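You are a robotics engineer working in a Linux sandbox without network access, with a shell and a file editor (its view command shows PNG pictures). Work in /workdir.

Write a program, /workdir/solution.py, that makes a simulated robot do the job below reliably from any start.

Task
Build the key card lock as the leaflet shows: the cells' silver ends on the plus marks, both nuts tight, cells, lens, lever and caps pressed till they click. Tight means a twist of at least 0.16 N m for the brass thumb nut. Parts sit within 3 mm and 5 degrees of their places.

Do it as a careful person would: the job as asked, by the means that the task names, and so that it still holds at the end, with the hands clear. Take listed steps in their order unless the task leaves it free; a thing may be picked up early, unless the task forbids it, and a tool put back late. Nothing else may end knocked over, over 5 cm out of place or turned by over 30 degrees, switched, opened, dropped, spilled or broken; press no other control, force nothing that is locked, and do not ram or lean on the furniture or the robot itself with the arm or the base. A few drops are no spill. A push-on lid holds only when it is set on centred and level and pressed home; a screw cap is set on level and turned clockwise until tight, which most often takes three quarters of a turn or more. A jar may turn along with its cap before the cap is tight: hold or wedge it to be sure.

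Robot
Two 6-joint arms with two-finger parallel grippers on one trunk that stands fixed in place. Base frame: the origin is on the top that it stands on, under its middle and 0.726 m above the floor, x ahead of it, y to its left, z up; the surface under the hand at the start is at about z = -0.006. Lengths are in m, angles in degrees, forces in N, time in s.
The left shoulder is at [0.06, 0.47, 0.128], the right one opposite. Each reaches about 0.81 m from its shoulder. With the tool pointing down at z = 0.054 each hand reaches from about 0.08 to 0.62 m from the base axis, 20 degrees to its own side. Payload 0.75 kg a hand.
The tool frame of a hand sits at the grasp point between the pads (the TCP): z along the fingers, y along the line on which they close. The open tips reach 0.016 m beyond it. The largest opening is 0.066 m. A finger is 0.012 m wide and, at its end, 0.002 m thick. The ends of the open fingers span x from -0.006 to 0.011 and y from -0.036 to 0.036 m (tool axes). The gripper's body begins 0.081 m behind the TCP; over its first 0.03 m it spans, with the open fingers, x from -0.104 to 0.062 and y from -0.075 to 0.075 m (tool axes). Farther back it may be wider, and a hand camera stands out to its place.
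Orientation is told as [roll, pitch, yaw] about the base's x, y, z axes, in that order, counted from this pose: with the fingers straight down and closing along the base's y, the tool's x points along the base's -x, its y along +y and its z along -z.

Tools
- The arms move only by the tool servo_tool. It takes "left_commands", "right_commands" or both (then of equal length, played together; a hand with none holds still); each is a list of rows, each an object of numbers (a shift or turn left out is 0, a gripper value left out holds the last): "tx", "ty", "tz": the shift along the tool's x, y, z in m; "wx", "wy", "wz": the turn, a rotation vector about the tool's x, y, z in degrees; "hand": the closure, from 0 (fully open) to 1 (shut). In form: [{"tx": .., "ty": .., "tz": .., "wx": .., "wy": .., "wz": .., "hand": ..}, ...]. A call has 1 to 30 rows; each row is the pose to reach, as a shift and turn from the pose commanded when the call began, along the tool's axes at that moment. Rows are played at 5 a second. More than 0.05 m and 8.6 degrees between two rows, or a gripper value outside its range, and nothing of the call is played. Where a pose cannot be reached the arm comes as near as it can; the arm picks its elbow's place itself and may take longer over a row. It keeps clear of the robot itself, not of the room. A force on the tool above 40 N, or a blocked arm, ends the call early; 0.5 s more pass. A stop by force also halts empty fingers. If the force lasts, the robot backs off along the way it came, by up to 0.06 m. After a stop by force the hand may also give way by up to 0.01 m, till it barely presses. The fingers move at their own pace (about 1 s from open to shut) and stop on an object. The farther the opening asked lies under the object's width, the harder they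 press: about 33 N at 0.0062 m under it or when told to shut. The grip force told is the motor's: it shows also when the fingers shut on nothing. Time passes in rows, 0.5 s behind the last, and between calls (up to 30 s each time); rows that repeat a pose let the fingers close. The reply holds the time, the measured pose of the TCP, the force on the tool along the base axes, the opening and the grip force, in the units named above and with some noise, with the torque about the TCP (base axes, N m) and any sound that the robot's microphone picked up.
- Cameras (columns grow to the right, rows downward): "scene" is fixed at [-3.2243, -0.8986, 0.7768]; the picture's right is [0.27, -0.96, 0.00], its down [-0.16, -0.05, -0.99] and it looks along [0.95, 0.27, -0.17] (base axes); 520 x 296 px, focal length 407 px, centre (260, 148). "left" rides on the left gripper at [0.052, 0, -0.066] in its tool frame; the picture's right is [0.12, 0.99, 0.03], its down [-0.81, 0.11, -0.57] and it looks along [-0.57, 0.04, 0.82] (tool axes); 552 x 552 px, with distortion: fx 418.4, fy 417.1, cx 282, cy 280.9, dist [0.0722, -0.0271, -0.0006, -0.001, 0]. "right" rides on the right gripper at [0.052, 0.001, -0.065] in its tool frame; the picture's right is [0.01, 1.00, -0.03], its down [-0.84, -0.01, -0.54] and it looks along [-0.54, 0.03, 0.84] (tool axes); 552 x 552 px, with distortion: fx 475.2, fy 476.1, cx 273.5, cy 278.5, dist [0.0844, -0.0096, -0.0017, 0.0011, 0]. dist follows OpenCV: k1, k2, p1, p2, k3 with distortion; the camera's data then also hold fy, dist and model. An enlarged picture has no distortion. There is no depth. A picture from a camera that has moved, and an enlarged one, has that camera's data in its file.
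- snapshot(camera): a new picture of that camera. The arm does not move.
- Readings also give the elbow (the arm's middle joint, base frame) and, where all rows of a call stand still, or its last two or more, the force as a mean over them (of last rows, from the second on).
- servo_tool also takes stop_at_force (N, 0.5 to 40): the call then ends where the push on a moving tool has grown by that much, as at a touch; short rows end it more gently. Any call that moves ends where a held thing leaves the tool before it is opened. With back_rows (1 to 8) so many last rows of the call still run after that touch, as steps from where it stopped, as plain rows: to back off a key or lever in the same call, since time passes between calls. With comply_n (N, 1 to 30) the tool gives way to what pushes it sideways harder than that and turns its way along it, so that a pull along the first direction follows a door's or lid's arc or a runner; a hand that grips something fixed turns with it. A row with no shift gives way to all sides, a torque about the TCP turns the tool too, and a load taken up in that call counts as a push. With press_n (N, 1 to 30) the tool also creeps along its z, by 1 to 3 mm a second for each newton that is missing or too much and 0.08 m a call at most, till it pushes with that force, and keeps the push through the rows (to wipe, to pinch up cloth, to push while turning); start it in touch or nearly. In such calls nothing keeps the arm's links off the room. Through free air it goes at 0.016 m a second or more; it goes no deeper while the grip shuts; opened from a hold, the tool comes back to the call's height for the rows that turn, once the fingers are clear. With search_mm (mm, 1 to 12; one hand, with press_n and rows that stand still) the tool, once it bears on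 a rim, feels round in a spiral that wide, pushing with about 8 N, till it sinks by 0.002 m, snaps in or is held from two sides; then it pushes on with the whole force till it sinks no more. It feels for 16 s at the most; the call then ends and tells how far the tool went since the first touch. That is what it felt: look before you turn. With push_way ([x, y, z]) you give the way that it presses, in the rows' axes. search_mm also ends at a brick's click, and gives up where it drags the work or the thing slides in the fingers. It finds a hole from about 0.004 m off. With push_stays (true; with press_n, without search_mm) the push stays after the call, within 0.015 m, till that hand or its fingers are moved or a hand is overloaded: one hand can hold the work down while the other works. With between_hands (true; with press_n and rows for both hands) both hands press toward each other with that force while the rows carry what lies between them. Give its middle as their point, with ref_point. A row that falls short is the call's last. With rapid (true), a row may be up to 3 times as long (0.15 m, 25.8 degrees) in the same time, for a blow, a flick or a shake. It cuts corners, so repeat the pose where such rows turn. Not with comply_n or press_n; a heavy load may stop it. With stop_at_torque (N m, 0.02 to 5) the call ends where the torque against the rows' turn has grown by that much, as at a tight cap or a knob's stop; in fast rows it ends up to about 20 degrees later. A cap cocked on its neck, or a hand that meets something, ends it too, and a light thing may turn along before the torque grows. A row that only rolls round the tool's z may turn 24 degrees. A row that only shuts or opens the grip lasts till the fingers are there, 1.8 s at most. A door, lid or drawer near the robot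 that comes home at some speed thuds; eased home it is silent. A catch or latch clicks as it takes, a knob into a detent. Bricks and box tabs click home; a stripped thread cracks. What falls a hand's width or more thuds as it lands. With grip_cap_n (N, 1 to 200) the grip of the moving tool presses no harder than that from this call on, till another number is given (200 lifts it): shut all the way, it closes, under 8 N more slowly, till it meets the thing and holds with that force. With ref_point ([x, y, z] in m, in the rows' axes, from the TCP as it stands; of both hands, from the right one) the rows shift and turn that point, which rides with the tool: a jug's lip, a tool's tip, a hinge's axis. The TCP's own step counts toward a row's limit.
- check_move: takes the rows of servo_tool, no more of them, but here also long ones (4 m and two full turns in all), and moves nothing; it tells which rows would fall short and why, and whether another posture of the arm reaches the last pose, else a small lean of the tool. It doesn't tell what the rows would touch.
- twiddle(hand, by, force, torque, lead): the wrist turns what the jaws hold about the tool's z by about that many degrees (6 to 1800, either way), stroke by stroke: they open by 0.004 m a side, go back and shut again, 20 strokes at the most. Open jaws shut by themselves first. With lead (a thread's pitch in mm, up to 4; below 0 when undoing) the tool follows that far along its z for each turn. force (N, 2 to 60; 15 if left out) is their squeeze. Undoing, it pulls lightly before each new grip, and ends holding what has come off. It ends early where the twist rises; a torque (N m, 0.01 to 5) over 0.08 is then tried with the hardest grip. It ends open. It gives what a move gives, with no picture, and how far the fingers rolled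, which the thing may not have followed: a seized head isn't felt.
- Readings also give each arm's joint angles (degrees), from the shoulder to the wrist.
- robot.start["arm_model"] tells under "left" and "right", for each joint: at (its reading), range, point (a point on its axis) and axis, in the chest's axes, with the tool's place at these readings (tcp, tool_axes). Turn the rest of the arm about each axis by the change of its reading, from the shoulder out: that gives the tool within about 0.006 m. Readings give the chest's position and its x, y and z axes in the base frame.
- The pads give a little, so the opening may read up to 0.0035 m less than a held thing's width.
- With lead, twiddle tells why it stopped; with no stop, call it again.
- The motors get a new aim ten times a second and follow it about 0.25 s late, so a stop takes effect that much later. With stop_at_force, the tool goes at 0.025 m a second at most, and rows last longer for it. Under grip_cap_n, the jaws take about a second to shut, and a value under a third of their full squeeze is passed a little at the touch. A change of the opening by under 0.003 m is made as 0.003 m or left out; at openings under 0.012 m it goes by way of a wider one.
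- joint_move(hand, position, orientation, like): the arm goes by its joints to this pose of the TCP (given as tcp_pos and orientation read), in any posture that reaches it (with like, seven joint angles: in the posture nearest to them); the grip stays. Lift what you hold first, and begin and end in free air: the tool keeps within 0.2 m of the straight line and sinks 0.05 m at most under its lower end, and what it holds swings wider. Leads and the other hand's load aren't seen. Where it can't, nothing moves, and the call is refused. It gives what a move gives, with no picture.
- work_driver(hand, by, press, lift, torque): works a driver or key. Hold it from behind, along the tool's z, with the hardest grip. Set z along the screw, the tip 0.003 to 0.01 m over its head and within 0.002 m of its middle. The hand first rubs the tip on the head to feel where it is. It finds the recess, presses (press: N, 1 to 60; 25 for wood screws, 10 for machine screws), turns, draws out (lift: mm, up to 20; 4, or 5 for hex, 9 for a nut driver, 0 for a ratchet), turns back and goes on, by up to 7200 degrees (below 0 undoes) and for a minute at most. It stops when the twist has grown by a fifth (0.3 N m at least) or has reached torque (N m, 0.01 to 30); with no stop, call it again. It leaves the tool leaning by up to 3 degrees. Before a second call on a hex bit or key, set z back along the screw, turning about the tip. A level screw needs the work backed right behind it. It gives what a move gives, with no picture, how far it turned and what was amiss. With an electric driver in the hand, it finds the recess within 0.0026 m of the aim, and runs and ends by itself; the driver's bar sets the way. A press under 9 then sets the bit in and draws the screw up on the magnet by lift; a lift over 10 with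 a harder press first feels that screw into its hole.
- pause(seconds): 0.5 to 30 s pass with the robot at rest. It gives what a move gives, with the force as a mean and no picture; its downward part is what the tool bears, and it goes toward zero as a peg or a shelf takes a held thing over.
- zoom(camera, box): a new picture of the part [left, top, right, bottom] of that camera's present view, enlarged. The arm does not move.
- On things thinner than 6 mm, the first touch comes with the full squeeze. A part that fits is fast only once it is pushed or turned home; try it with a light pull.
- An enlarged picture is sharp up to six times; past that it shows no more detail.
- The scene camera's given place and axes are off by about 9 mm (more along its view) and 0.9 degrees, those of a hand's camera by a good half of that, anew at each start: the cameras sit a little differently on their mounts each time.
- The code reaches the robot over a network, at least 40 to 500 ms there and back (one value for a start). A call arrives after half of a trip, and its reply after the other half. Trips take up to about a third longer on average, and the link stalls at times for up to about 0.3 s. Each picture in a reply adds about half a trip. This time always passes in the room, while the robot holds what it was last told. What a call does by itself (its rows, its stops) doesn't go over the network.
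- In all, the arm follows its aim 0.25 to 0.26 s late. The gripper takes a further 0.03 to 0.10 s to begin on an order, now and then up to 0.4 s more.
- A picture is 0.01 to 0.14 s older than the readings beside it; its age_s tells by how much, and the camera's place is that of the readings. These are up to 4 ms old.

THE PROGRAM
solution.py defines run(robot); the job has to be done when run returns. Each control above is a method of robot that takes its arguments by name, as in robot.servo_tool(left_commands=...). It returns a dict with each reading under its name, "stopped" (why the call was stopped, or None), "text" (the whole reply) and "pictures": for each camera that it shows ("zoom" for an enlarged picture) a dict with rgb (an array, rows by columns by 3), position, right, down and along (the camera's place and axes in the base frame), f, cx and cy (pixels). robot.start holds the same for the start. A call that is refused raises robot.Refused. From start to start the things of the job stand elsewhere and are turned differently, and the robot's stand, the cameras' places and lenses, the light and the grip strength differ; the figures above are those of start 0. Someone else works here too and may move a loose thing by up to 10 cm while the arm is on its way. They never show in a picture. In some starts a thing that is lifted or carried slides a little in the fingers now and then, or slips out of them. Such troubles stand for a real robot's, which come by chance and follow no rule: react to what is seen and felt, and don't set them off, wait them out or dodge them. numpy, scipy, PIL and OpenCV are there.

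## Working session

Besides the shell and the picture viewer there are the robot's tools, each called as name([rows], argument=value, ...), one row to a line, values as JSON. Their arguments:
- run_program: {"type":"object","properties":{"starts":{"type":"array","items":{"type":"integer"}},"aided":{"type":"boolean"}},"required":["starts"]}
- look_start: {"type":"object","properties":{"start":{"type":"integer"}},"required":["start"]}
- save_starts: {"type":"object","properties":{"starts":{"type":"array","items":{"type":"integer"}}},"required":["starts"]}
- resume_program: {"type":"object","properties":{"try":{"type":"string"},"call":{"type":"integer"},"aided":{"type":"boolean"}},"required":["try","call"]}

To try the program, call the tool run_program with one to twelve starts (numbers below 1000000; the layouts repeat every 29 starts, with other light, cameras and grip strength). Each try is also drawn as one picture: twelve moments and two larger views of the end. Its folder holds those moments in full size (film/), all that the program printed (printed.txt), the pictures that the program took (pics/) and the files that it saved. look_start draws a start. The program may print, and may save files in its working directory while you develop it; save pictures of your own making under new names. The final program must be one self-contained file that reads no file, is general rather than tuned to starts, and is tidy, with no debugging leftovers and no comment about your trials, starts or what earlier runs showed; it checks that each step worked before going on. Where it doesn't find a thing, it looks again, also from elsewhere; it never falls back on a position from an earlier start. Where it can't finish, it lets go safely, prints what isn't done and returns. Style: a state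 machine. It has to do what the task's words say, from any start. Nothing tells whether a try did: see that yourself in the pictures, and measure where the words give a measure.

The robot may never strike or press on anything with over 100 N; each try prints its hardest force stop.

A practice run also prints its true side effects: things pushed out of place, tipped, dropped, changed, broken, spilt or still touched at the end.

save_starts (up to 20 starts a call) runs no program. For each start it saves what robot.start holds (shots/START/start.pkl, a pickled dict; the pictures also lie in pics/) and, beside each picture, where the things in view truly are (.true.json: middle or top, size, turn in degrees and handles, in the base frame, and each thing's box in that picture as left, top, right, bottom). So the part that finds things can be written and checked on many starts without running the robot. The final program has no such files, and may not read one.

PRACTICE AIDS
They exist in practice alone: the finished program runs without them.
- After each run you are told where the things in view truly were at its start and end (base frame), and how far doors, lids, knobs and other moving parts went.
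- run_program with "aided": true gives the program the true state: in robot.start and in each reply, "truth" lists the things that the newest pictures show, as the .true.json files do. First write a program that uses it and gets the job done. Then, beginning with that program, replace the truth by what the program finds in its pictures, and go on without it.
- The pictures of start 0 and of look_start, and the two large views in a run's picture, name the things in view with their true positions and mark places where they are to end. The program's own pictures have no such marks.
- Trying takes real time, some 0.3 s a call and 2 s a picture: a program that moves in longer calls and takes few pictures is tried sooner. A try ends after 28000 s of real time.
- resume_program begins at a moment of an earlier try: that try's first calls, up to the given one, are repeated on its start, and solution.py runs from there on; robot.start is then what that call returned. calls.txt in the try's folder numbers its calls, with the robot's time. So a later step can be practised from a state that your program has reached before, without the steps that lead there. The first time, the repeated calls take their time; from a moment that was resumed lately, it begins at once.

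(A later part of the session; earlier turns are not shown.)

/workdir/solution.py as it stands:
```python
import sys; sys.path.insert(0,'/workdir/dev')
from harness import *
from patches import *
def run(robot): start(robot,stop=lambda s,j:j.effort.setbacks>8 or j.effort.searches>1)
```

```bash
cd /workdir; cat src/65_scene.py src/67_stray.py
```

```text
# ---------------------------------------------------------------- the scene

GLARE = np.array([0.15, -0.1])
PLAUSIBLE = 0.42


@dataclass(eq=False)
class Thing:
    """Something loose, with a merit and a pose for each kind that it may be. Perched, it may lie anyhow."""
    T: np.ndarray
    kind: Kind = None
    guesses: dict = field(default_factory=dict)
    examined: bool = False
    perched: bool = False

    @property
    def place(self):
        return self.T[:3, 3]

    @property
    def grips(self):
        return self.kind.grips + self.kind.odd_grips * self.perched

    @property
    def score(self):
        return self.guesses[self.kind][0]

    @property
    def sure(self):
        others = [score for kind, (score, _) in self.guesses.items() if kind is not self.kind]
        return self.score > max(others, default=0.46) + 0.14

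    @property
    def weight(self):
        return (self.score - 0.35) * np.sqrt(len(self.kind.shape.points))

    def displaces(self, other, eye):
        """Whether the other thing lies inside this one, or is doubtful and hidden behind it."""
        back, shape = inv(self.T), self.kind.shape
        core = apply(back @ other.T, other.kind.shape.core)
        return (norm(self.place - other.place) < 9 or (shape.distance(core) < 0).mean() > 0.12
                or not other.sure and shape.hides(core, apply(back, eye), 3).mean() > 0.5)


class Scene:
    """What is known of the table and of everything on it."""

    def __init__(self, lock, scale, bay_turns):
        self.lock, self.scale = lock, scale
        self.table = lock[2, 3] + TABLE_Z * scale
        self.body = lock_shape(bay_turns).scaled(scale)
        self.kit = make_kit(scale)
        self.seats = make_seats(self.kit, scale, bay_turns)
        self.fixtures = [(stand_shape(), np.eye(4)), (walls_shape(), lock)]
        self.cartons, self.things = [], []

    def assembly(self, without=None):
        """The lock and the parts in it, as (shape, pose) pairs."""
        return [(self.body, self.lock)] + [(seat.kind.shape, self.lock @ seat.found)
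                                           for seat in self.seats if seat.found is not None and seat is not without]

    def built(self, without=None):
        """The same as one shape in the lock's frame."""
        whole = Shape()
        for shape, T in self.assembly(without):
            whole.join(shape, inv(self.lock) @ T)
        return whole

    def solids(self, without=None):
        loose = [(thing.kind.shape, thing.T) for thing in self.things if thing is not without]
        return self.fixtures + self.cartons + self.assembly() + loose

    def near(self, points, reach, without=None):
        """The solids that may lie within reach of the points, each with the points in its frame and a mask of them."""
        for shape, T in self.solids(without):
            local, (low, high) = apply(inv(T), points), shape.bounds
            close = np.maximum(low - local, local - high).max(1) < reach
            if close.any():
                yield shape, T, local, close

    def clearance(self, balls, without=None, enough=40.0):
        """How far the balls keep from everything but the table."""
        least = enough
        for shape, _, local, close in self.near(balls[:, :3], balls[:, 3] + enough, without):
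            least = min(least, (shape.distance(local[close]) - balls[close, 3]).min())
        return least

    def room(self, points, reach, without=None):
        """How far each point is from the nearest solid, up to the reach."""
        room = np.full(len(points), float(reach))
        for shape, _, local, close in self.near(points, reach, without):
            room[close] = np.minimum(room[close], shape.distance(local[close]))
        return room

    def inland(self, points):
        """How far within the table's edges the points are."""
        local = apply(inv(self.lock), points)[..., :2]
        return np.minimum(local - TABLE_EDGES[0], TABLE_EDGES[1] - local).min(-1)

    def screens(self, view, point, reach, without=None):
        """The solids that may hide something within reach of the point."""
        return [found[:2] for found in self.near(np.linspace(point, view.camera[:3, 3], 20), reach, without)]

    # Recognising things.

    def off_colour(self, view, kind, T):
        """A penalty for a colour that neither is the kind's nor comes from glare on it."""
        a = np.linspace(0, TURN, 60)
        around = T[:3, 3] + np.c_[np.cos(a), np.sin(a), 0 * a] * np.tile([35, 50, 70], 20)[:, None]
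        table = view.colours(around[view.sees(around)])
        if len(table) < 4 or kind.name == "cell" and self.reversed(view, T):
            return 0.4
        blue = table[:, 1] - table[:, 0]
        own = view.colours(apply(T, kind.shape.core if kind.patch is None else kind.patch))
        colour = np.median(own, 0) - np.median(table[blue >= np.median(blue)], 0)
        hue, seen = kind.colour[:2] - GLARE, np.maximum(colour[:2], -0.8) - GLARE
        strength = np.clip(seen @ hue / (hue @ hue + 1e-6), 0.45, 1.3)
        brighter = colour[2] - kind.colour[2]
        blemish = 0 if kind.patch is None else own[2, 2] - own[:, 2].mean()
        misses = (norm(seen - strength * hue) / (0.06 + 0.1 * norm(hue)), brighter / (0.5 if brighter > 0 else 0.3),
                  blemish / 0.12)
        return min(0.02 * norm(misses) ** 2, 0.35)

    def reversed(self, view, T):
        """Whether a cell at this pose has its silver end where the orange one should be."""
        orange = self.kit["cell"].patch
        ends = [np.median(view.colours(apply(T, end)), 0) for end in (orange, -orange)]
        return (ends[0] - ends[1]) @ (1, -1, 0) < 0

    def merit(self, view, kind, score, T, screens):
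        """How likely it is that a part is there, from its edges' score, its colour and how much of it is in sight."""
        in_sight = view.sees(apply(T, kind.shape.core), screens).mean()
        return 0.3 + (score + 0.35 - kind.clarity - self.off_colour(view, kind, T)) * in_sight ** 2

    def judge(self, view, point, kinds, earlier=()):
        """The merit and pose of each kind, as it would lie over this point of the table or as guessed earlier."""
        screens, sigma, guesses = self.screens(view, point, 25), spread(5, 1.5, 0.5, 10), {}
        for kind in kinds:
            yaws = kind.yaws((8 if kind.name == "lever" else 15) * DEG)
            poses = [pose(rot(Z * yaw), (*point[:2], self.table)) @ rest for yaw in yaws for rest in kind.rests]
            reach = (10 + kind.shape.bounds[1][:2].max()) * view.focal[0] / norm(point - view.camera[:3, 3])
            found = view.find(kind.shape, poses, reach, sigma, keep=min(6, 2 * len(poses)))
            if kind in earlier:
                found.append(view.track(kind.shape, earlier[kind][1], level(earlier[kind][1]), sigma, screens, 30))
            if max(map(first, found)) < kind.clarity - 0.4:
                continue
            _, T = max(((self.merit(view, kind, score, T, screens), T) for score, T in found), key=first)
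            turns = [turn(Z * yaw, T[:3, 3]) @ T for yaw in (yaws if T[2, 2] > 0.9 else [0])]
            starts = [T] + sorted(turns[1:], key=lambda T: view.agreement(kind.shape, T))[-2:]
            tried = [view.track(kind.shape, T, level(T), sigma, screens) for T in starts]
            guesses[kind] = max(((self.merit(view, kind, score, T, screens), T) for score, T in tried), key=first)
        return {kind: guess for kind, guess in guesses.items() if guess[0] > PLAUSIBLE}

    def spots(self, view):
        """Places on the table where the picture has edges of all directions that nothing known accounts for."""
        cell = 6
        pixels = np.dstack(np.meshgrid(*(np.arange(cell // 2, size, cell) for size in (view.width, view.height))))
        rays, eye = view.rays(pixels) @ view.camera[:3, :3].T, view.camera[:3, 3]
        points = eye + rays * (self.table + 6 - eye[2]) / np.minimum(rays[..., 2:], -0.05)
        free = (self.inland(points) > 0) & (norm(points - eye, axis=-1) < min(520, 2.1 * (eye[2] - self.table)))
        free[free] = view.sees(points[free] - 5 * Z, self.solids(), grow=5)
        blur = 8 * view.focal[0] / (eye[2] - self.table) / cell
        corner = view.corners(free, blur)
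        peak = (corner == cv2.dilate(corner, np.ones((int(3 * blur) | 1,) * 2))) & (corner > 0.03) & free
        return points[peak][np.argsort(-corner[peak])][:14]

    def wanted(self):
        """The kinds of the things that should lie on the table, each as often as it is there."""
        return [seat.kind for seat in self.seats if seat.found is None] + [self.kit["holder"]]

    def certain(self, thing):
        """Whether the thing is sure, and there are no more such things than there should be."""
        alike = sum(other.sure for other in self.things if other.kind is thing.kind)
        return thing.sure and alike <= self.wanted().count(thing.kind)

    def scan(self, view, focus=None, wary=False):
        """Brings the loose things up to date with a picture. The thing in focus is judged afresh;
        if wary, nothing is taken for certain."""
        kinds = [kind for kind in dict.fromkeys(self.wanted()) if kind.scattered]
        for thing in list(self.things):
            if thing.kind.scattered and not thing.perched and thing in self.things:
                self.revisit(view, thing, kinds, thing is focus, wary)
        for point in self.spots(view):
            apart = all(norm((thing.place - point)[:2]) > 16 for thing in self.things)
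            if apart and view.sees(point[None], self.solids(), grow=6)[0]:
                self.add(view, Thing(shift(*point), None, self.judge(view, point, kinds)))
        self.name_things()
        self.find_spindle(view)

    def revisit(self, view, thing, kinds, afresh, wary):
        """Judges a thing again if it is doubtful, and forgets it if it is gone."""
        if not afresh:
            shape, screens = thing.kind.shape, self.screens(view, thing.place, 40, thing)
            if (norm(thing.place - view.camera[:3, 3]) > 480 or not view.sees(apply(thing.T, shape.corners)).all()
                    or view.sees(apply(thing.T, shape.core), screens).mean() < 0.95):
                return
            score, _ = view.track(shape, thing.T, level(thing.T), spread(3, 1, 0.5, 5), screens, 8)
            afresh = score < thing.kind.clarity - 0.3
            if self.certain(thing) and not (afresh or wary):
                return
        self.things.remove(thing)
        guesses = self.judge(view, self.anchor(thing), kinds, thing.guesses)
        to_beat = thing.score if thing.kind in guesses else min(thing.score, 0.58)
        if afresh or any(score > to_beat for score, _ in guesses.values()):
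            thing.guesses = guesses
        self.add(view, thing)

    @staticmethod
    def anchor(thing):
        return apply(thing.T, 18 * Z * (thing.kind.name == "lever"))

    def add(self, view, thing):
        """Notes a thing, unless it is of no kind or a likelier one takes up its room."""
        if not thing.guesses:
            return
        thing.kind = max(thing.guesses, key=lambda kind: thing.guesses[kind][0])
        thing.T = thing.guesses[thing.kind][1]
        rivals = [other for other in self.things if other.kind.scattered and thing.displaces(other, view.camera[:3, 3])]
        if all(thing.weight > other.weight for other in rivals):
            self.things = [other for other in self.things if other not in rivals] + [thing]

    def name_things(self):
        """Shares the wanted kinds out among the things, so that they fit best."""
        wanted = self.wanted()
        gain = np.array([[thing.guesses[kind][0] - PLAUSIBLE if kind in thing.guesses else 0 for kind in wanted]
                         for thing in self.things]).reshape(-1, len(wanted))
        for row, column in zip(*linear_sum_assignment(gain, maximize=True)):
            if gain[row, column] > 0:
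                thing = self.things[row]
                thing.kind, thing.T = wanted[column], thing.guesses[wanted[column]][1]

    def named(self, name):
        return sorted((thing for thing in self.things if thing.kind.name == name), key=lambda thing: -thing.score)

    def expect(self, kind, T, perched=False):
        self.things.append(Thing(T, kind, {kind: (0.7, T)}, True, perched))

    def put(self, kind, score, T):
        """Notes where the only thing of its kind is."""
        thing = next(iter(self.named(kind.name)), None)
        if thing is None:
            self.things.append(thing := Thing(T, kind))
        thing.T, thing.guesses = T, {kind: (score, T)}

    def find_spindle(self, view):
        """Looks for the spindle in its holder; once it is known to be there, only from close by."""
        kind, holders = self.kit["spindle"], self.named("holder")
        if kind.scattered or kind not in self.wanted():
            return
        self.things = [thing for thing in self.things if thing.kind is not kind or thing.perched
                       or any(norm(holder.place - thing.place) < 12 for holder in holders)]
        for holder in holders:
            T, known = shift(*holder.place + 4 * self.scale * Z), self.named("spindle")
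            far = norm(holder.place - view.camera[:3, 3])
            if view.sees(apply(T, kind.shape.corners)).all() and (
                    not known or far < 250 and norm(holder.place - known[0].place) < 12):
                screens, sigma = [(holder.kind.shape, holder.T)], spread(0.7, 1, 1.5, 10)
                tried = [view.track(kind.shape, T @ turn(Z * a * DEG), T, sigma, screens) for a in range(0, 90, 15)]
                score, T = max(tried, key=first)
                if score > 0.35:
                    self.put(kind, score + 0.1, T)

    def find_cover(self, views, near, reach):
        """Looks for the cover within reach pixels of a pose, lying either way round."""
        kind, screens, found = self.kit["cover"], self.assembly()[:1], []
        poses = [pose(rot(Z * (yaw_of(near) + a * DEG)), (*near[:2, 3], self.table)) for a in range(-39, 40, 3)]
        for view in views:
            for _, rough in view.find(kind.shape, poses, reach, spread(20, 2, 0.5, 5), cell=8, keep=5):
                for T in (rough, rough @ turn(Z * np.pi)):
                    score, T = view.track(kind.shape, T, T, spread(3, 1, 0.4, 2), screens)
                    found.append((self.merit(view, kind, score, T, screens), T))
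        score, T = max(found, key=first)
        note("cover", np.array(sorted(map(first, found))))
        if score > PLAUSIBLE:
            self.put(kind, score, T)

    def find_leaflet(self, views):
        """Notes the leaflet, which stands behind the lock, at the size and pose that the views agree on best."""
        poses = [self.lock @ pose(rot(Z * a * DEG), (0, 225, TABLE_Z * self.scale + 2)) for a in range(-27, 28, 3)]
        points, found = apply(poses[9], leaflet_shape().points), []
        views = sorted(views, key=lambda view: -view.sees(points).sum())[:6]
        for view in views[:3]:
            rough = [view.find(leaflet_shape().scaled(size), poses, 130, spread(30, 3, 1, 5), cell=8, keep=2)[0]
                     for size in (0.98, 1.03, 1.08)]
            T = max(rough, key=first)[1]
            T = pose(rot(Z * yaw_of(T)), (*T[:2, 3], poses[0][2, 3]))
            for size in np.arange(0.94, 1.13, 0.015):
                shape = leaflet_shape().scaled(size)
                _, fitted = view.find(shape, [T], 24, spread(15, 0.5, 0.3, 3), keep=1)[0]
                found.append((np.mean([other.agreement(shape, fitted) for other in views[:4]]), shape, fitted))
        note("leaflet", max(found, key=first)[0], max(found, key=first)[2][:3, 3])
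        self.fixtures[2:] = [max(found, key=first)[1:]]

    def find_cartons(self, views):
        """Boxes round the wide places that look brown, in all views, both on the table and at a carton's height."""
        cell, top = 4, self.table + 58
        x, y = np.arange(-680, 680, cell), np.arange(-100, 460, cell)
        mask = np.ones((len(y), len(x)), np.uint8)
        for z in (self.table + 4, top):
            points = apply(self.lock, np.stack(np.meshgrid(x, y, [z - self.lock[2, 3]]), -1).reshape(-1, 3))
            seen, brown = np.zeros((2, len(points)))
            for view in views:
                shown = view.sees(points, self.fixtures)
                red, blue, bright = view.colours(points[shown]).T
                seen[shown] += 1
                brown[shown] += red - blue > (np.where(bright > 5.2, 0.2, 0.38) if z == top else 0.03)
            mask &= (brown > (0.7 if z == top else 0.55) * seen - (z < top) * 0.1).reshape(mask.shape)
        mask = cv2.morphologyEx(mask, cv2.MORPH_CLOSE, np.ones((3, 3))) & (self.inland(points) > -8).reshape(mask.shape)
        mask = cv2.morphologyEx(mask, cv2.MORPH_OPEN, cv2.getStructuringElement(cv2.MORPH_ELLIPSE, (19, 19)))
        self.cartons = []
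        for outline in cv2.findContours(mask, cv2.RETR_EXTERNAL, cv2.CHAIN_APPROX_SIMPLE)[0]:
            (u, v), sides, angle = cv2.minAreaRect(outline)
            a, b = np.array(sides) * cell / 2 + 2
            T = pose(rot(Z * angle * DEG), (x[0] + cell * u, y[0] + cell * v, top - self.lock[2, 3]))
            self.cartons.append((Shape().box(-a, a, -b, b, -58, 8), self.lock @ T))


class Hunt:
    """The search, in pictures from several sides, for a part that may lie anyhow and on anything near a point."""

    def __init__(self, scene, views, kind, point):
        self.scene, self.views, self.kind, self.point = scene, views, kind, point
        self.size = norm(kind.shape.points - kind.shape.middle, axis=1).max()
        self.screens = [found[:2] for found in scene.near(point[None], 200)]

    def height(self, points):
        """How far the points are from anything that could bear them."""
        return np.minimum(self.scene.room(points, 30), points[:, 2] - self.scene.table)

    def unexplained(self, view):
        """A map of the corners in a picture that no known edges account for."""
        free = 1 - view.blocked[1::3, 1::3]
        for shape, T in view.local(self.screens):
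            for pixel in view.project(apply(T, view.edges(shape, T)[1])):
                cv2.circle(free, (pixel // 3).astype(int).tolist(), 1, 0, -1)
        return view.corners(free, 2.5 * view.focal[0] / norm(self.point - view.camera[:3, 3]))

    def places(self):
        """The likeliest places for the part's middle."""
        scene = self.scene
        points = lattice((*self.point[:2], scene.table + 50), (120, 120, 44), 4)
        points = points[(np.abs(self.height(points) - 9) < 6) & (scene.inland(points) > 0)]
        seen = np.array([view.sees(points, self.screens) for view in self.views])
        found = np.sqrt([np.abs(view.sample(self.unexplained(view), points)) for view in self.views])
        worth = (found * seen).sum(0) / np.maximum(seen.sum(0), 2.5)
        worth *= 1 + 0.4 * np.exp(-np.square(norm((points - self.point)[:, :2], axis=1) / 50))
        for _ in range(6):
            if worth.max(initial=0) > 0.45:
                point = points[np.argmax(worth)]
                note("   place", point, worth.max())
                worth[norm(points - point, axis=1) < 25] = 0
                yield point

    def guesses(self, place):
        """Rough poses near a place, each with how well it matches all pictures together."""
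        shape, cell = self.kind.shape, 4 if self.size < 40 else 12
        points = lattice(place, np.full(3, min(8 + 0.6 * self.size, 60)), 0.4 * cell)
        height = self.height(points)
        points = points[(height > 2) & (height < self.size + 2)]
        turns = attitudes(max(300, int(2400 * self.kind.period / TURN)))
        poses = np.array([pose(R, place - R @ shape.middle) for R in turns])
        seen = np.array([view.sees(points + 3 * Z, self.screens) for view in self.views])
        shares, slides, maps = seen / np.maximum(seen.sum(0), 2.5), [], []
        for view in self.views:
            slide = np.round((view.pixels(points) - view.pixels(place)) / cell).astype(int).clip(-30, 30)
            span = np.abs(slide).max()
            slides.append((slide + span) @ (1, 2 * span + 1))
            maps.append(view.matches(shape, inv(view.camera) @ poses, span, cell, most=80))
        for T, *matches in zip(poses, *maps):
            total = sum(share * match.take(slide) for share, match, slide in zip(shares, matches, slides))
            yield total.max(), shift(*points[np.argmax(total)] - place) @ T

    def refine(self, T, rounds):
        """Fits a pose to all pictures together; returns its merit, the pose, and how many edges it accounts for."""
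        scene, shape = self.scene, self.kind.shape
        for slack in rounds:
            covariance = leeway(T, T @ shift(*shape.middle), slack * spread(1, 1, 3, 3))
            stiffness, reach = np.linalg.inv(covariance), slack * (2.5 + self.size / 15)
            fits = [view.fit(shape, inv(view.camera) @ T, covariance, reach,
                             view.local(scene.screens(view, apply(T, shape.middle), self.size))) for view in self.views]
            pulls = [(fit.information + stiffness) @ twist_of(inv(T) @ view.camera @ fit.T)
                     for view, fit in zip(self.views, fits)]
            T = T @ step(np.linalg.solve(stiffness + sum(fit.information for fit in fits), sum(pulls)))
        counts, scores = np.transpose([(fit.count, fit.score) for fit in fits])
        unborne = 0.02 * excess(abs(np.percentile(self.height(apply(T, shape.points)), 1)), 2, 1)
        tinge = 0.6 * max(np.median([scene.off_colour(view, self.kind, T) for view in self.views]) - 0.07, 0)
        merit = counts @ scores / (counts.sum() + 0.15 * len(shape.points)) - unborne - tinge
        return merit, T, counts @ (scores - 0.15 - unborne - tinge)

    def best(self, places):
        """The merit and pose of what looks most like the part near these places."""
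        middle, found = self.kind.shape.middle, []
        for place in places:
            found += [self.refine(T, (3, 1)) for _, T in sorted(self.guesses(place), key=first)[-16:]]
        if not found:
            return 0.0, None
        found = [self.refine(T, (2, 1, 0.3)) for _, T, _ in sorted(found, key=first)[-6:]]
        merit, T, _ = best = max(found, key=first)
        turns = [turn(flip * X, middle) @ turn(yaw * Z) for flip in (0, np.pi) for yaw in self.kind.yaws(18 * DEG)]
        turns += [turn(np.pi * X, middle + z * Z) for z in (-3, 3)] + [turn(np.pi / 2 * a, middle) for a in (X, Y, -X, -Y)]
        found = [best] + [self.refine(T @ other, (3, 1, 1, 0.3)) for other in turns]
        _, T, _ = max((other for other in found if other[0] > 0.7 * merit), key=operator.itemgetter(2))
        note("   hunted", merit, tilt_of(T) / DEG, T[:3, 3])
        return merit, T
```

```bash
cd /workdir; sed -n 1,234p src/30_view.py
```

```text
# ---------------------------------------------------------------- pictures

@dataclass
class Fit:
    """A shape's pose in the camera's frame, how sharply the picture fixes it, and the share of edges found."""
    T: np.ndarray
    information: np.ndarray
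    score: float
    count: int


class View:
    """One picture of a hand camera, and the fitting of shapes to its edges."""

    DIRECTIONS = 8

    def __init__(self, picture):
        self.rgb = np.asarray(picture["rgb"], np.uint8)
        self.height, self.width = self.rgb.shape[:2]
        self.focal = np.array([picture["f"], picture.get("fy", picture["f"])])
        self.centre = np.array([picture["cx"], picture["cy"]]) - 0.5
        self.dist = np.array(picture.get("dist", np.zeros(5)), float)
        self.blocked = np.zeros((self.height, self.width), np.uint8)
        self.log = cv2.GaussianBlur(np.log(self.rgb.astype(np.float32) + 25), (0, 0), 0.8)
        gx, gy = (cv2.Scharr(self.log, cv2.CV_32F, *order, scale=1 / 32) for order in ((1, 0), (0, 1)))
        self.tensor = np.dstack([np.einsum("ijk,ijk->ij", a, b) for a, b in ((gx, gx), (gx, gy), (gy, gy))])
        self.faint = max(0.012, 2.0 * float(np.sqrt(np.median(self.tensor[::4, ::4, ::2].sum(2)))))
        self._responses = {}

    def project(self, points):
        x, y = (points[..., k] / np.maximum(points[..., 2], 1.0) for k in (0, 1))
        k1, k2, p1, p2, _ = self.dist
        r2 = np.minimum(x * x + y * y, 1.5)
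        gain = 1 + r2 * (k1 + k2 * r2)
        return np.stack([x * gain + 2 * p1 * x * y + p2 * (r2 + 2 * x * x),
                         y * gain + 2 * p2 * x * y + p1 * (r2 + 2 * y * y)], -1) * self.focal + self.centre

    def rays(self, pixels):
        pixels = np.asarray(pixels, float)
        rays = np.concatenate([(pixels - self.centre) / self.focal, np.ones(pixels.shape[:-1] + (1,))], -1)
        for _ in range(4):
            rays[..., :2] += (pixels - self.project(rays)) / self.focal
        return rays

    def shows(self, points, margin=4):
        """Which points, given in the camera's frame, are in the picture and not behind a finger."""
        u, v = np.moveaxis(self.project(points), -1, 0)
        inside = ((points[..., 2] > 20) & (u > margin) & (v > margin)
                  & (u < self.width - 1 - margin) & (v < self.height - 1 - margin))
        inside[inside] = self.blocked[v[inside].astype(int), u[inside].astype(int)] == 0
        return inside

    def edges(self, shape, T, screens=()):
        """The indices and places of the shape's visible edge points; screens are (shape, pose) pairs in the way."""
        eye = inv(T)[:3, 3]
        points = shape.outline(eye)
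        index = np.flatnonzero(self.shows(apply(T, points)))
        index = index[~shape.hides(points[index], eye)]
        for screen, at in screens:
            back = inv(at)
            index = index[~screen.hides(apply(back @ T, points[index]), back[:3, 3], grow=1.0)]
        return index, points[index]

    def normals(self, T, points, tangents):
        pixels = self.project(apply(T, points))
        along = unit(self.project(apply(T, points + 0.1 * tangents)) - pixels)
        return pixels, np.c_[-along[:, 1], along[:, 0]]

    def peaks(self, pixels, normals, reach):
        """Offsets and strengths of the edges that cross each normal within reach pixels."""
        offsets = np.arange(-reach - 1, reach + 1.1, 0.5 if reach < 6 else 1.0, dtype=np.float32)
        at = (pixels[:, None] + normals[:, None] * offsets[:, None]).astype(np.float32)
        xx, xy, yy = np.moveaxis(cv2.remap(self.tensor, at, None, cv2.INTER_CUBIC), -1, 0)
        nx, ny = normals[:, :1].astype(np.float32), normals[:, 1:].astype(np.float32)
        across = np.maximum(xx * nx * nx + 2 * xy * nx * ny + yy * ny * ny, 1e-12)
        aligned = np.clip(across / np.maximum(xx + yy, 1e-12), 0, 1)[:, 1:-1]
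        g = np.sqrt(across)
        before, here, after = g[:, :-2], g[:, 1:-1], g[:, 2:]
        free = cv2.remap(self.blocked, at, None, cv2.INTER_NEAREST)[:, 1:-1] == 0
        peak = (here > before) & (here >= after) & (here > 0.6 * self.faint) & free
        strength = peak * aligned ** 4 * here ** 2 / (here ** 2 + (1.5 * self.faint) ** 2)
        fine = 0.5 * (before - after) / np.minimum(before - 2 * here + after, -1e-9) * peak
        where = offsets[1:-1] + fine * (offsets[1] - offsets[0])
        best = np.argsort(-strength, 1)[:, :4]
        return np.take_along_axis(where, best, 1), np.take_along_axis(strength, best, 1)

    def jacobian(self, T, points, normals):
        """How a shift and turn of the shape in its own frame moves each edge along its normal."""
        p = apply(T, points)
        n = normals * self.focal / p[:, 2:]
        pull = np.c_[n, -np.sum(n * p[:, :2], 1) / p[:, 2]] @ T[:3, :3]
        return np.c_[pull, np.cross(points, pull)]

    def fit(self, shape, T, sigma, reach=10, screens=(), prior=None):
        """Refines the pose T. It is held to the prior pose with deviations sigma in the shape's own frame."""
        prior = T if prior is None else prior
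        stiffness = np.diag(sigma ** -2.0) if sigma.ndim == 1 else np.linalg.inv(sigma)
        for radius in [r for r in (24, 16, 10, 6) if r <= reach] + [4, 3]:
            if radius > 3:
                index, points = self.edges(shape, T, screens)
            if len(index) < 12:
                return Fit(T, np.zeros((6, 6)), 0.0, 0)
            pixels, normals = self.normals(T, points, shape.tangents[index])
            where, strength = self.peaks(pixels, normals, radius)
            J = self.jacobian(T, points, normals)
            off, move = twist_of(inv(prior) @ T), np.zeros(6)
            for width in np.geomspace(radius / 2, max(radius / 6, 0.7), 5):
                vote = strength * np.exp(-0.5 * ((where - (J @ move)[:, None]) / width) ** 2)
                total = vote.sum(1)
                target = (vote * where).sum(1) / (total + 1e-9)
                weight = total / (total + 0.3) / (1 + width) ** 2
                information = (J.T * weight) @ J
                move = np.linalg.solve(information + stiffness, J.T @ (weight * target) - stiffness @ off)
            T = T @ step(move)
        found = (strength * np.exp(-0.5 * (where - (J @ move)[:, None]) ** 2)).max(1)
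        shown, expected = (np.linalg.det((normals.T * w) @ normals + 3 * np.mean(w) * np.eye(2)) for w in (found, 1))
        return Fit(T, information, float(np.sqrt(max(shown, 0) / expected)), len(index))

    def responses(self, cell):
        """Per edge direction, a coarse map of where such edges are, less what is common round about."""
        if cell not in self._responses:
            xx, xy, yy = np.moveaxis(cv2.resize(self.tensor, None, fx=0.5, fy=0.5, interpolation=cv2.INTER_AREA), -1, 0)
            free = self.blocked[:2 * len(xx):2, :2 * xx.shape[1]:2] == 0
            maps = []
            for a in np.arange(self.DIRECTIONS) * np.pi / self.DIRECTIONS:
                c, s = float(np.cos(a)), float(np.sin(a))
                across = xx * (c * c) + xy * (2 * c * s) + yy * (s * s)
                aligned = np.square(np.square(across / (xx + yy + 1e-12)))
                response = free * np.square(aligned) * across / (across + (2 * self.faint) ** 2)
                k = cell // 2
                response = cv2.GaussianBlur(cv2.dilate(response, np.ones((k, k)))[k // 2::k, k // 2::k], (0, 0), 0.6)
                maps.append(response - 0.7 * cv2.blur(response, (9, 9)))
            self._responses[cell] = np.array(maps)
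        return self._responses[cell]

    def matches(self, shape, poses, span, cell, screens=(), most=160):
        """Per pose, a map of how well the shape matches when it is slid over the picture by up to span cells."""
        maps = np.pad(self.responses(cell), ((0, 0), (span, span + 1), (span, span + 1)))
        windows = np.lib.stride_tricks.sliding_window_view(maps, (2 * span + 1,) * 2, (1, 2))
        for T in poses:
            index, points = self.edges(shape, T, screens)
            if len(index) < 12:
                yield 0 * windows[0, 0, 0]
                continue
            some = np.linspace(0, len(index) - 1, min(most, len(index))).astype(int)
            pixels, normals = self.normals(T, points[some], shape.tangents[index[some]])
            direction = np.round(np.arctan2(normals[:, 1], normals[:, 0]) / np.pi * self.DIRECTIONS).astype(int)
            u, v = ((pixels + 0.5) // cell).astype(int).T
            yield windows[direction % self.DIRECTIONS, v, u].mean(0) * len(index) ** 0.25

    def search(self, shape, poses, reach, cell=4, keep=3, screens=(), most=160):
        """Slides the shape over the picture from each pose; returns the best (score, pose, pixel shift) triples."""
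        span, found = int(reach / cell) + 1, []
        for T, score in zip(poses, self.matches(shape, poses, span, cell, screens, most)):
            rows, columns = np.nonzero((score == cv2.dilate(score, np.ones((3, 3)))) & (score != 0))
            for k in np.argsort(-score[rows, columns])[:keep]:
                found.append((float(score[rows[k], columns[k]]), T, cell * (np.array([columns[k], rows[k]]) - span)))
        return sorted(found, key=first, reverse=True)[:keep]

    def corners(self, free, blur):
        """A map, as coarse as the mask free, of where edges of all directions lie within blur of its cells."""
        energy = self.tensor[..., :1] + self.tensor[..., 2:]
        sharp = cv2.resize(self.tensor * energy / (energy ** 2 + (3 * self.faint) ** 4), free.shape[::-1],
                           interpolation=cv2.INTER_AREA) * free[..., None]
        xx, xy, yy = np.moveaxis(cv2.GaussianBlur(sharp, (0, 0), blur), -1, 0)
        return blur * (xx + yy - np.hypot(xx - yy, 2 * xy))

    def slid(self, T, offset, anchor=(0, 0, 0), normal=Z):
        """The pose T moved in its own plane, so that the anchor point moves by offset pixels."""
        point, normal = apply(T, anchor), T[:3, :3] @ normal
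        ray = self.rays(self.project(point) + offset)
        return shift(*(ray * (point @ normal) / (ray @ normal) - point)) @ T

    def swung(self, T, offset):
        """The pose T as it would be with the camera turned so that the picture moves by offset pixels."""
        return turn(np.array([-offset[1], offset[0], 0]) / self.focal[0] / 1.1) @ T

    # From here on, poses and points are given in the base frame.

    def local(self, screens):
        return [(shape, inv(self.camera) @ T) for shape, T in screens]

    def sees(self, points, screens=(), grow=0.0):
        seen = self.shows(apply(inv(self.camera), points))
        for shape, T in screens:
            back = inv(T)
            seen[seen] = ~shape.hides(apply(back, points[seen]), apply(back, self.camera[:3, 3]), grow)
        return seen

    def pixels(self, points):
        return self.project(apply(inv(self.camera), points))

    def sample(self, image, points):
        """The values at the points of an image that covers the picture."""
        size = np.array(image.shape[1::-1])
        u, v = np.clip((self.pixels(points) + 0.5) * size / (self.width, self.height), 0, size - 1).astype(int).T
        return image[v, u]

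    def colours(self, points):
        """Red over green, blue over green and brightness at the points, as logarithms."""
        r, g, b = self.sample(self.log, points).T
        return np.c_[r - g, b - g, (r + g + b) / 3]

    def agreement(self, shape, T):
        """The share of the shape's edges that the picture shows at about this pose."""
        T = inv(self.camera) @ T
        index, points = self.edges(shape, T)
        if len(index) < 12:
            return 0.0
        where, strength = self.peaks(*self.normals(T, points, shape.tangents[index]), 3)
        return float((strength * np.exp(-0.2 * where ** 2)).max(1).mean())

    def find(self, shape, poses, reach, sigma, screens=(), cell=4, keep=3):
        """Scores and poses, best first, of a shape that lies within reach pixels of one of the poses, at their height."""
        screens, found = self.local(screens), [(0.0, poses[0])]
        for _, T, offset in self.search(shape, inv(self.camera) @ np.array(poses), reach, cell, keep, screens, 45 * cell):
            T = self.slid(T, offset, normal=(self.camera @ T)[2, :3])
            there = self.camera @ T
            fit = self.fit(shape, T, leeway(there, level(there), sigma), 16 if cell > 4 else 2200 / T[2, 3], screens)
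            found.append((fit.score, self.camera @ fit.T))
        return sorted(found, key=first, reverse=True)[:keep]

    def track(self, shape, T, frame, sigma, screens=(), reach=0):
        """Refines a pose whose deviations are known in a frame, also trying places within reach pixels."""
        covariance, screens, prior = leeway(T, frame, sigma), self.local(screens), inv(self.camera) @ T
        starts = [prior]
        if reach:
            depth = apply(prior, shape.middle)[2]
            starts += [shift(*offset / self.focal * depth) @ prior
                       for _, _, offset in self.search(shape, [prior], reach, 4, 2, screens)]
        fit = max((self.fit(shape, start, covariance, 10, screens, prior) for start in starts), key=lambda fit: fit.score)
        return fit.score, self.camera @ fit.T
```

```bash
cd /workdir/dev; cat harness.py lib.py lg.sh t_route.py build.py; ./lg.sh 34_120 340 400 "trim\|route\|off" | cut -c1-200 | head -70
```

```text
import sys,os,time,pickle,re,traceback
import lib
from lib import *
class Rec:
    def __init__(s,robot): s.r=robot; s.start=robot.start; s.Refused=robot.Refused; s.n=0; s.clock=0; s.f=open('rec.pkl','wb'); s.truth=None
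    def __getstate__(s): return {}
    def __setstate__(s,d): pass
    def __getattr__(s,name):
        if name.startswith('_'): raise AttributeError(name)
        def call(**k):
            s.n+=1
            try: r=getattr(s.r,name)(**k)
            except s.Refused as e: pickle.dump((s.n,name,k,str(e)),s.f); raise
            s.clock=r.get('clock',s.clock); d={a:b for a,b in r.items() if a!='pictures'}
            if name=='snapshot':
                d['pictures']={c:{**p,'rgb':cv2.imencode('.png',np.asarray(p['rgb'],np.uint8),[cv2.IMWRITE_PNG_COMPRESSION,1])[1]} for c,p in r['pictures'].items()}; s.truth=r.get('truth')
                lib.note('  #',s.n)
            for m in re.findall(r'[^.\n]*(?:[Ss]ound|hear|click|thud|crack)[^\n]*',r.get('text','')): lib.note('  SOUND',m[:200])
            pickle.dump((s.n,name,k,d),s.f); s.f.flush(); return r
        return call
def start(robot,stop=None,resume=None,patch=None):
    cv2.setNumThreads(1); rec=Rec(robot); out=open('log.txt','w'); os.makedirs('st',exist_ok=True); t0=time.time(); tf=open('tracks.pkl','wb')
    def fmt(a):
        if isinstance(a,Move): return f'{a.arm.name} cost {a.cost:.0f} ({a.source.cost:.0f},{a.target.cost:.0f}) gaps {a.source.gap:.0f},{a.target.gap:.0f} from {a.source.T[:2,3].round()} to {"seat" if a.seat else a.target.T[:2,3].round()} lean {180-tilt_of(a.source.T@a.grip.T)/DEG:.0f}' if a.arm else 'none'
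        return f'{a:.2f}' if isinstance(a,(float,np.floating)) else re.sub(r'\s+',' ',str(a)).replace('[ ','[') if isinstance(a,np.ndarray) else str(a)
    def note(*a):
        if isinstance(a[0],State):
            pickle.dump((a[0],a[1]),open(f'st/{rec.n}.pkl','wb')) if not a[1].views else None
            print(a[0].name,a[1].seat.kind.name if a[1].seat else '',f'@{rec.n} t={rec.clock:.0f}',file=out,flush=True)
            if stop and stop(a[0],a[1]): raise StopIteration
        else: print(*map(fmt,a),file=out,flush=True)
    lib.note=note; track=View.track
    def tr(v,shape,T,frame,sigma,screens=(),reach=0):
        sc,R=track(v,shape,T,frame,sigma,screens,reach); M=inv(v.camera)@R
        if sys._getframe(1).f_code.co_name not in('judge','revisit'): pickle.dump((rec.n,sys._getframe(1).f_code.co_name,sc,v.project(apply(M,v.edges(shape,M,v.local(screens))[1])).astype(np.float16)),tf); tf.flush()
        return sc,R
    View.track=tr
    if resume:
        state,job=pickle.load(open(resume,'rb')); job.robot=rec
        for a in job.arms: a.robot=rec
    else: state,job=State.FIND_LOCK,Job(rec)
    if patch: state=patch(job,state) or state
    try: job.run(state)
    except StopIteration: pass
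    except Exception: traceback.print_exc(file=out); print(traceback.format_exc()[-300:])
    print(f'sim {rec.clock:.0f} real {time.time()-t0:.0f} cpu {time.process_time():.0f}'); out.flush()
import glob,sys,pickle,time,json,os
def note(*a): pass
for _f in sorted(glob.glob('/workdir/src/*.py')):
    exec(compile(open(_f).read(),_f,'exec'))
np.set_printoptions(precision=2,suppress=True,linewidth=200)
def campose(p):
    u,_,v=np.linalg.svd(np.array([p['right'],p['down'],p['along']]).T); return pose(u@v,np.array(p['position'])*1e3)
def draw(v,items,zoom=1,label='',crop=None):
    im=cv2.resize(v.rgb[...,::-1],None,fx=zoom,fy=zoom,interpolation=cv2.INTER_CUBIC)
    for it,col in zip(items,itertools.cycle([(0,255,0),(255,0,255),(0,255,255),(255,255,0)])):
        _,P=v.edges(*it)
        for u,w in (v.project(apply(it[1],P))+.5)*zoom: im[int(w),int(u)]=col
    if crop is not None:
        u,w,r=crop; im=cv2.getRectSubPix(im,(int(2*r*zoom),)*2,(float(round(u*zoom))+.5,float(round(w*zoom))+.5))
    im=np.ascontiguousarray(im[::-1,::-1]); cv2.putText(im,label,(3,14),0,.5,(0,255,255),1)
    return im
def sheet(ims,cols,out='/workdir/view/a.png',size=None):
    if size: ims=[cv2.resize(i,(size,size),interpolation=cv2.INTER_AREA) for i in ims]
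    ims=list(ims)
    while len(ims)%cols: ims.append(ims[0]*0)
    cv2.imwrite(out,np.vstack([np.hstack(ims[i:i+cols]) for i in range(0,len(ims),cols)]))
def bundle(build,par,obs,fixed=(),radii=(8,6,4,3,3),psig=1.5,verbose=True):
    """obs: list of dict(v=View,T=pose,sigma=,prior=). Refines par in place."""
    names=[n for n in par if n not in fixed]; p0=dict(par)
    for radius in radii:
        S=build(par); Ss=[]
        for n in names:
            for e in (1e-4,-1e-4):
                s=build({**par,n:par[n]+e})
                if len(s.points)==len(S.points): break
            Ss.append((s,e))
        D=[]
        for o in obs:
            v=o['v'] if 'v' in o else View(o['pic']); T=o['T']
            if 'mask' in o: v.blocked=o['mask']
            idx,P=v.edges(S,T)
            if len(idx)<12: continue
            px,nn=v.normals(T,P,S.tangents[idx]); wh,st=v.peaks(px,nn,radius); J=v.jacobian(T,P,nn); eye=inv(T)[:3,3]
            K=np.array([np.sum((s.outline(eye)[idx]-P)/e*J[:,:3],1) for s,e in Ss]).T
            D.append([o,wh,st,J,K,np.zeros(6)])
        dp=np.zeros(len(names))
        for width in np.geomspace(radius/2,max(radius/6,.7),6):
            H=np.eye(len(names))/psig**2; g=-np.array([par[n]-p0[n] for n in names])/psig**2; keep=[]
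            for d in D:
                o,wh,st,J,K,m=d
                vote=st*np.exp(-.5*((wh-(J@m+K@dp)[:,None])/width)**2); tot=vote.sum(1); tg=(vote*wh).sum(1)/(tot+1e-9); w=tot/(tot+.3)/(1+width)**2
                o['score']=vote.max(1).mean()
                W=np.diag(o['sigma']**-2.); A=np.linalg.inv((J.T*w)@J+W); B=(J.T*w)@K; a=J.T@(w*tg)-W@twist_of(inv(o.get('prior',o['T']))@o['T'])
                H+=(K.T*w)@K-B.T@A@B; g+=K.T@(w*tg)-B.T@A@a; keep.append((A,B,a))
            dp=np.linalg.solve(H,g)
            for d,(A,B,a) in zip(D,keep): d[5]=A@(a-B@dp)
        for d in D: d[0]['T']=d[0]['T']@step(d[5])
        for n,x in zip(names,dp): par[n]+=x
    sd=dict(zip(names,np.sqrt(np.diag(np.linalg.inv(H)))))
    if verbose: print('score %.3f'%np.mean([o.get('score',0) for o in obs]),', '.join(f"{n}={par[n]:.2f}"+('?' if sd.get(n,0)>.15 else '') for n in par))
class _R: pass
def loadrun(d):
    log,vals,start=pickle.load(open(f'{d}/log.pkl','rb')); r=_R(); r.start=start
    A={h:Arm(r,h) for h in('left','right')}; cal=Calibration(list(A.values()),pose(rot(Z*vals[37]),vals[34:37])); cal.values=vals; cal.use(vals)
    def view(e,margin=5):
        v=View({**e['pic'],'rgb':cv2.imdecode(e['pic']['rgb'],1)}); v.q,v.gap=e['q'],e['gap']; v.limbs=A[e['h']].upper_arm(v.q); A[e['h']].register(v,margin); return v
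    return log,A,cal,view
def overlay(v,sc,zoom=1,label='',crop=None):
    items=[]
    for S,T in sc.solids():
        if not len(S.points):
            s=Shape(4)
            for f,lo,hi in S.boxes: s.join(Shape(4).box(lo[0],hi[0],lo[1],hi[1],lo[2],hi[2]),inv(f))
            for f,r,b,z0,z1 in S.tubes: s.tube(r,z0,z1,at=inv(f))
            S=s
        items.append((S,inv(v.camera)@T))
    return draw(v,items,zoom,label,crop)
def scene13(d,scan=True):
    log,A,cal,view=loadrun(d); sc=Scene(cal.lock,cal.scale,[0]*4)
    V=[view(e) for e in log if e['tag']=='survey']; Lf=[view(e) for e in log if e['tag']=='leaflet']; Ov=[view(e) for e in log if e['tag']=='over']
    ok=sc.find_leaflet(Lf+Ov+V),any(sc.find_cover(v,cal.lock@shift(y=140),130) for v in Ov+Lf)
    sc.find_cartons(V)
    for v in V*scan: sc.scan(v)
    return sc,V,A,log
def stream(p):
    with open(p,'rb') as f:
        while True:
            try: yield pickle.load(f)
            except Exception: return
def rundir(a): r,s=a.split('_'); return f'/workdir/runs/{int(r):03d}_start{s}'
def jobat(a,n=10**6):
    import harness
    d=rundir(a); m=max(k for k in (int(os.path.basename(f)[:-4]) for f in glob.glob(d+'/st/*.pkl')) if k<=n)
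    return pickle.load(open(f'{d}/st/{m}.pkl','rb'))[1]
def views(a,job,want=lambda n:True):
    for n,name,k,x in stream(rundir(a)+'/rec.pkl'):
        if isinstance(x,str): continue
        if name!='snapshot': last=x; continue
        if not want(n): continue
        for b in job.arms: b.take(last)
        arm=job.arms[k['camera']=='right']; p=x['pictures'][arm.name]; v=View({**p,'rgb':cv2.imdecode(p['rgb'],1)}); v.q,v.gap=arm.q,arm.gap; o=job.arms[arm.side>0]; v.limbs=np.r_[arm.upper_arm(arm.q),o.upper_arm(o.q),o.balls(o.q,o.gap)]; arm.register(v); v.truth=x.get('truth')
        yield n,arm,v
def motions(a):
    job=jobat(a); aim={}
    for n,name,k,x in stream(rundir(a)+'/rec.pkl'):
        if isinstance(x,str) or name not in('servo_tool','joint_move'): continue
        h=k.get('hand') or list(k)[0][:-9]; arm=job.arms[h=='right']; q0=arm.q; arm.take(x); a0=aim.get(h)
        if name=='joint_move': aim[h]=pose(Rotation.from_euler('xyz',k['orientation'],degrees=True).as_matrix()@DOWN,np.array(k['position'])*1e3); continue
        TT=[a0]+[a0@step(np.array([r[c] for c in('tx','ty','tz','wx','wy','wz')])*spread(1e3,1e3,1,1)) for r in k[h+'_commands']]; aim[h]=TT[-1]
        yield n,arm,q0,np.array([arm.solve(T) for T in TT]),x
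#!/bin/bash
# lg.sh RUN_START from to
d=/workdir/runs/$(printf %03d ${1%_*})_start${1#*_}
awk -v a=$2 -v b=$3 '/^[A-Z_]+ .*@/{split($0,p,"@");n=p[2]+0} n>=a&&n<=b' $d/log.txt | grep -v "${4:-trim}" | cut -c1-150 | tr '\n' '|' | sed 's/|\([A-Z]\)/\n\1/g; s/  */ /g'; echo
from lib import *
import lib
class Stop(Exception): pass
for x in sys.argv[1:]:
    a,n=x.split(':'); n=int(n); d=rundir(a); st,job=pickle.load(open(f'{d}/st/{n}.pkl','rb')) if __import__('harness') else 0
    sc=job.scene; worst=[]
    rec=[(m,name,k,r) for m,name,k,r in stream(d+'/rec.pkl') if n<m<=n+int(os.environ.get("K",10)) and name in('joint_move','servo_tool') and not isinstance(r,str)]
    print(x,st.name,job.seat.kind.name if job.seat else '')
    for m,name,k,r in rec:
        h=k.get('hand') or list(k)[0][:-9]; arm=job.arms[h=='right']; q0=arm.q; arm.take(r)
        rows=[]
        for q in np.linspace(q0,arm.q,12):
            b=arm.balls(q,arm.gap); hand=hand_balls(round(arm.gap)); hand=np.c_[apply(arm.chain(q)[0],hand[:,:3]),hand[:,3]]
            rows.append((sc.clearance(b,None,60),(b[:,2]-b[:,3]).min()-sc.table,between(hand,FOOT+(*arm.shoulder[:2],0,0)),between(hand[-30:],arm.upper_arm(q))+16))
        rows=np.array(rows); rows.min()<16 and print('  ',m,name,h,arm.tool[:3,3].round(),'start',rows[0].round(),'min',rows.min(0).round(),'end',rows[-1].round())

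import glob,re,subprocess
s=''.join(open(f).read() for f in sorted(glob.glob('/workdir/src/*.py')))
s=''.join(l for l in s.splitlines(True) if not l.strip().startswith('note(') and '#DEV' not in l)
s=s.replace("def run(self, state=State.FIND_LOCK):\n","def run(self):\n        state = State.FIND_LOCK\n").rstrip()+'\n'
compile(s,'solution.py','exec'); open('/workdir/solution.py','w').write(s)
print(len(s.splitlines()),'lines;',sum(len(l)>120 for l in s.splitlines()),'long')
PUSH spring ring @346 t=565| push 2.00 [0.18 -0.48 12.09] [0.3 -0.23 -0.26] [0.6 -0.9 0.5] 36.60| push 2.00 [0.26 -1.94 8.41] [-0.2 -0.22 -0.01] [1.9 -5.5 7.3] 36.60| push 2.00 [0.11 -1.67 6.16] [-0.4
LINE_UP spring ring @352 t=576| # 354| held 0.19 36.60 [-4.91 -0.13 -1.02 0.18 4.15 -0.12]| located 0.54 0.00 [-1.05 0.29 0.71] [-0.05 -0.07 0.02]
PUSH spring ring @360 t=589| push 2.00 [-0.2 -0.33 9.5 ] [0.51 -0.11 -0.21] [-0.8 2.8 0.1] 36.60| push 2.00 [0.11 -0.76 5.99] [-0.22 -0.19 0.05] [1. -3.8 6.7] 36.60| push 2.00 [0.14 -1.39 5.84] [-0.53
LINE_UP spring ring @365 t=598| # 367| held 0.18 36.60 [-5.69 -0.23 -0.43 0.33 4.65 -0.2 ]| located 0.53 0.00 [-1.13 0.38 0.64] [-0.05 -0.07 0.02]
PUSH spring ring @368 t=601| push 2.00 [-1.02 -0.74 13.67] [0.14 0.13 0.04] [-1.4 3.5 1.2] 36.60| push 2.00 [-0.41 -0.75 7.78] [0.06 0.04 0.02] [0.4 -3. 1.8] 36.60| push 2.00 [-0. -1.68 5.72] [-0.46 -
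LINE_UP spring ring @374 t=612| # 376| held 0.15 36.60 [-5.77 0.25 -0.62 0.05 4.46 -0.04]| located 0.52 0.00 [-1.14 0.2 0.6 ] [-0.05 -0.07 0.02]
PUSH spring ring @378 t=616| push 2.00 [0.07 -1.25 7.97] [0.11 0.32 0.3 ] [-1. 3.5 -0.4] 36.60| push 2.00 [0.5 -1.41 6. ] [-0.33 -0.11 -0.14] [1.5 -4.9 7.1] 36.60| push 2.00 [0.44 -1.41 5.65] [-0.64 -
SETBACK the spring ring does not enter its seat
RECOVER spring ring @383 t=626| # 386| held 0.11 36.60 [2.23 0.29 1.81 0.54 3.09 -0.33]
CARRY spring ring @386 t=629| # 388| held 0.11 36.60 [-5.81 0.12 -1.2 0.36 1.08 -0.24]| located 0.57 0.71 [-1.38 -0.65 -0.02] [-0.11 0.54 -0.01]
LINE_UP spring ring @388 t=631| # 390| held 0.11 36.60 [2.26 0.09 1.69 -0.24 3.07 0.12]| located 0.52 0.00 [-1.04 -0.06 0.73] [-0.11 0.54 -0.01]
PUSH spring ring @396 t=645| push 2.00 [0.52 -0. 9.11] [0.87 -0.32 -0.05] [-0.8 2. 0.4] 36.60| push 2.00 [0.03 -1.06 5.65] [0.05 -0.16 -0.12] [2.3 -6.9 1.8] 36.60| push 2.00 [0.05 -1.05 5.34] [-0.51 -
```

```bash
cd /workdir/dev; ./lg.sh 34_120 325 346 "trim\|route\|off"; ./lg.sh 34_120 396 440 "trim\|route\|off" | cut -c1-400; python show.py 34_120 336 338 354 367 388 390 z=0.7 c=3
```

```text
PICK spring ring @328 t=534| # 331| close 0.76 [-0.01 0.11 -0. -0.25 0.03 0.04]| glided [-1.27 0.79 -0.6 ]| landed [-1.27 0.79 -0.6 ]| gripped 36.60 36.80 [-0.79 1.28 -0.3 -0.06 0.04 0. ] [-1.1 0.5 2.9]| # 335| held 0.82 36.60 [-0.63 0.07 0.34 0.19 -0.19 -0.14]
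CARRY spring ring @335 t=543| # 338| held 0.66 36.60 [-0.6 0.04 0.39 0.18 -0.22 -0.14]| located 0.60 0.72 [-1.25 -0.35 0.62] [-0.05 -0.07 0.02]
LINE_UP spring ring @338 t=552| # 340| held 0.65 36.60 [-0.59 0.07 0.37 0.31 -0.32 -0.21]| located 0.53 0.00 [-1.19 0.33 0.7 ] [-0.05 -0.07 0.02]
PUSH spring ring @346 t=565| push 2.00 [0.18 -0.48 12.09] [0.3 -0.23 -0.26] [0.6 -0.9 0.5] 36.60| push 2.00 [0.26 -1.94 8.41] [-0.2 -0.22 -0.01] [1.9 -5.5 7.3] 36.60| push 2.00 [0.11 -1.67 6.16] [-0.44 -0.22 -0.02] [0.5 1.4 9. ] 36.60| push 2.00 [0.13 -1.59 6.16] [-0.56 -0.23 -0.06] [-1.2 2.5 13. ] 36.60| push 4.67 [0.08 -0.51 5.93] [-0.16 -0.11 -0.08] [1.1 -3.6 7.9] 36.60| push 8.22 [-0.07 -0.42 5.99] [-0.27 -0.21 -0.09] [0.6 0.4 12.1] 36.60|
PUSH spring ring @396 t=645| push 2.00 [0.52 -0. 9.11] [0.87 -0.32 -0.05] [-0.8 2. 0.4] 36.60| push 2.00 [0.03 -1.06 5.65] [0.05 -0.16 -0.12] [2.3 -6.9 1.8] 36.60| push 2.00 [0.05 -1.05 5.34] [-0.51 -0.06 -0.18] [-1. 3.9 13.5] 36.60| push 4.67 [-0.42 2.46 -1.21] [0.81 0.12 0.31] [-2.1 3.8 4.1] 36.30
CHECK spring ring @402 t=654| # 406| # 408| located 0.56 0.84 [0.35 -0.8 0.08] [-0.22 0.47 -0.01]| measured 0.77 [-0.29 -0.71 1.84 0.56 0.63 -0. ]| located 0.50 0.67 [0.22 0.4 0.29] [-0.31 0.46 -0.03]| measured 0.62 [-0.78 -1.41 0.89 0.96 0.32 0. ]| sits spring ring 0.77 [-0.68 -0.49 0.32] [0.56 0.63 -0. ] False
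CHOOSE spring ring @408 t=669| plan coil none
SEARCH coil @408 t=669| # 410
CHOOSE coil @410 t=672| plan coil none
SEARCH coil @410 t=672| # 412
CHOOSE coil @412 t=675| plan coil none
SEARCH coil @412 t=675| # 414
CHOOSE coil @414 t=677| plan coil none
SEARCH coil @414 t=677| # 416
CHOOSE coil @416 t=680| plan coil none
SEARCH coil @416 t=680| # 418
CHOOSE coil @418 t=682| plan coil none
SEARCH coil @418 t=682| # 420
CHOOSE coil @420 t=684| plan coil none
SEARCH coil @420 t=684| # 422
CHOOSE coil @422 t=688| plan coil none
SEARCH coil @422 t=688| # 424
CHOOSE coil @424 t=690| plan coil none
SEARCH coil @424 t=690| # 426
CHOOSE coil @426 t=694| plan coil none
SEARCH coil @426 t=694| # 428
CHOOSE coil @428 t=696| plan coil none
SEARCH coil @428 t=696| # 433
CHOOSE coil @433 t=705| plan coil none
SEARCH coil @433 t=705| # 435
CHOOSE coil @435 t=707| plan coil none
SEARCH coil @435 t=707| # 437
CHOOSE coil @437 t=709| plan coil none
SEARCH coil @437 t=709| # 439
CHOOSE coil @439 t=712| plan coil none
SEARCH coil @439 t=712| # 441|
```

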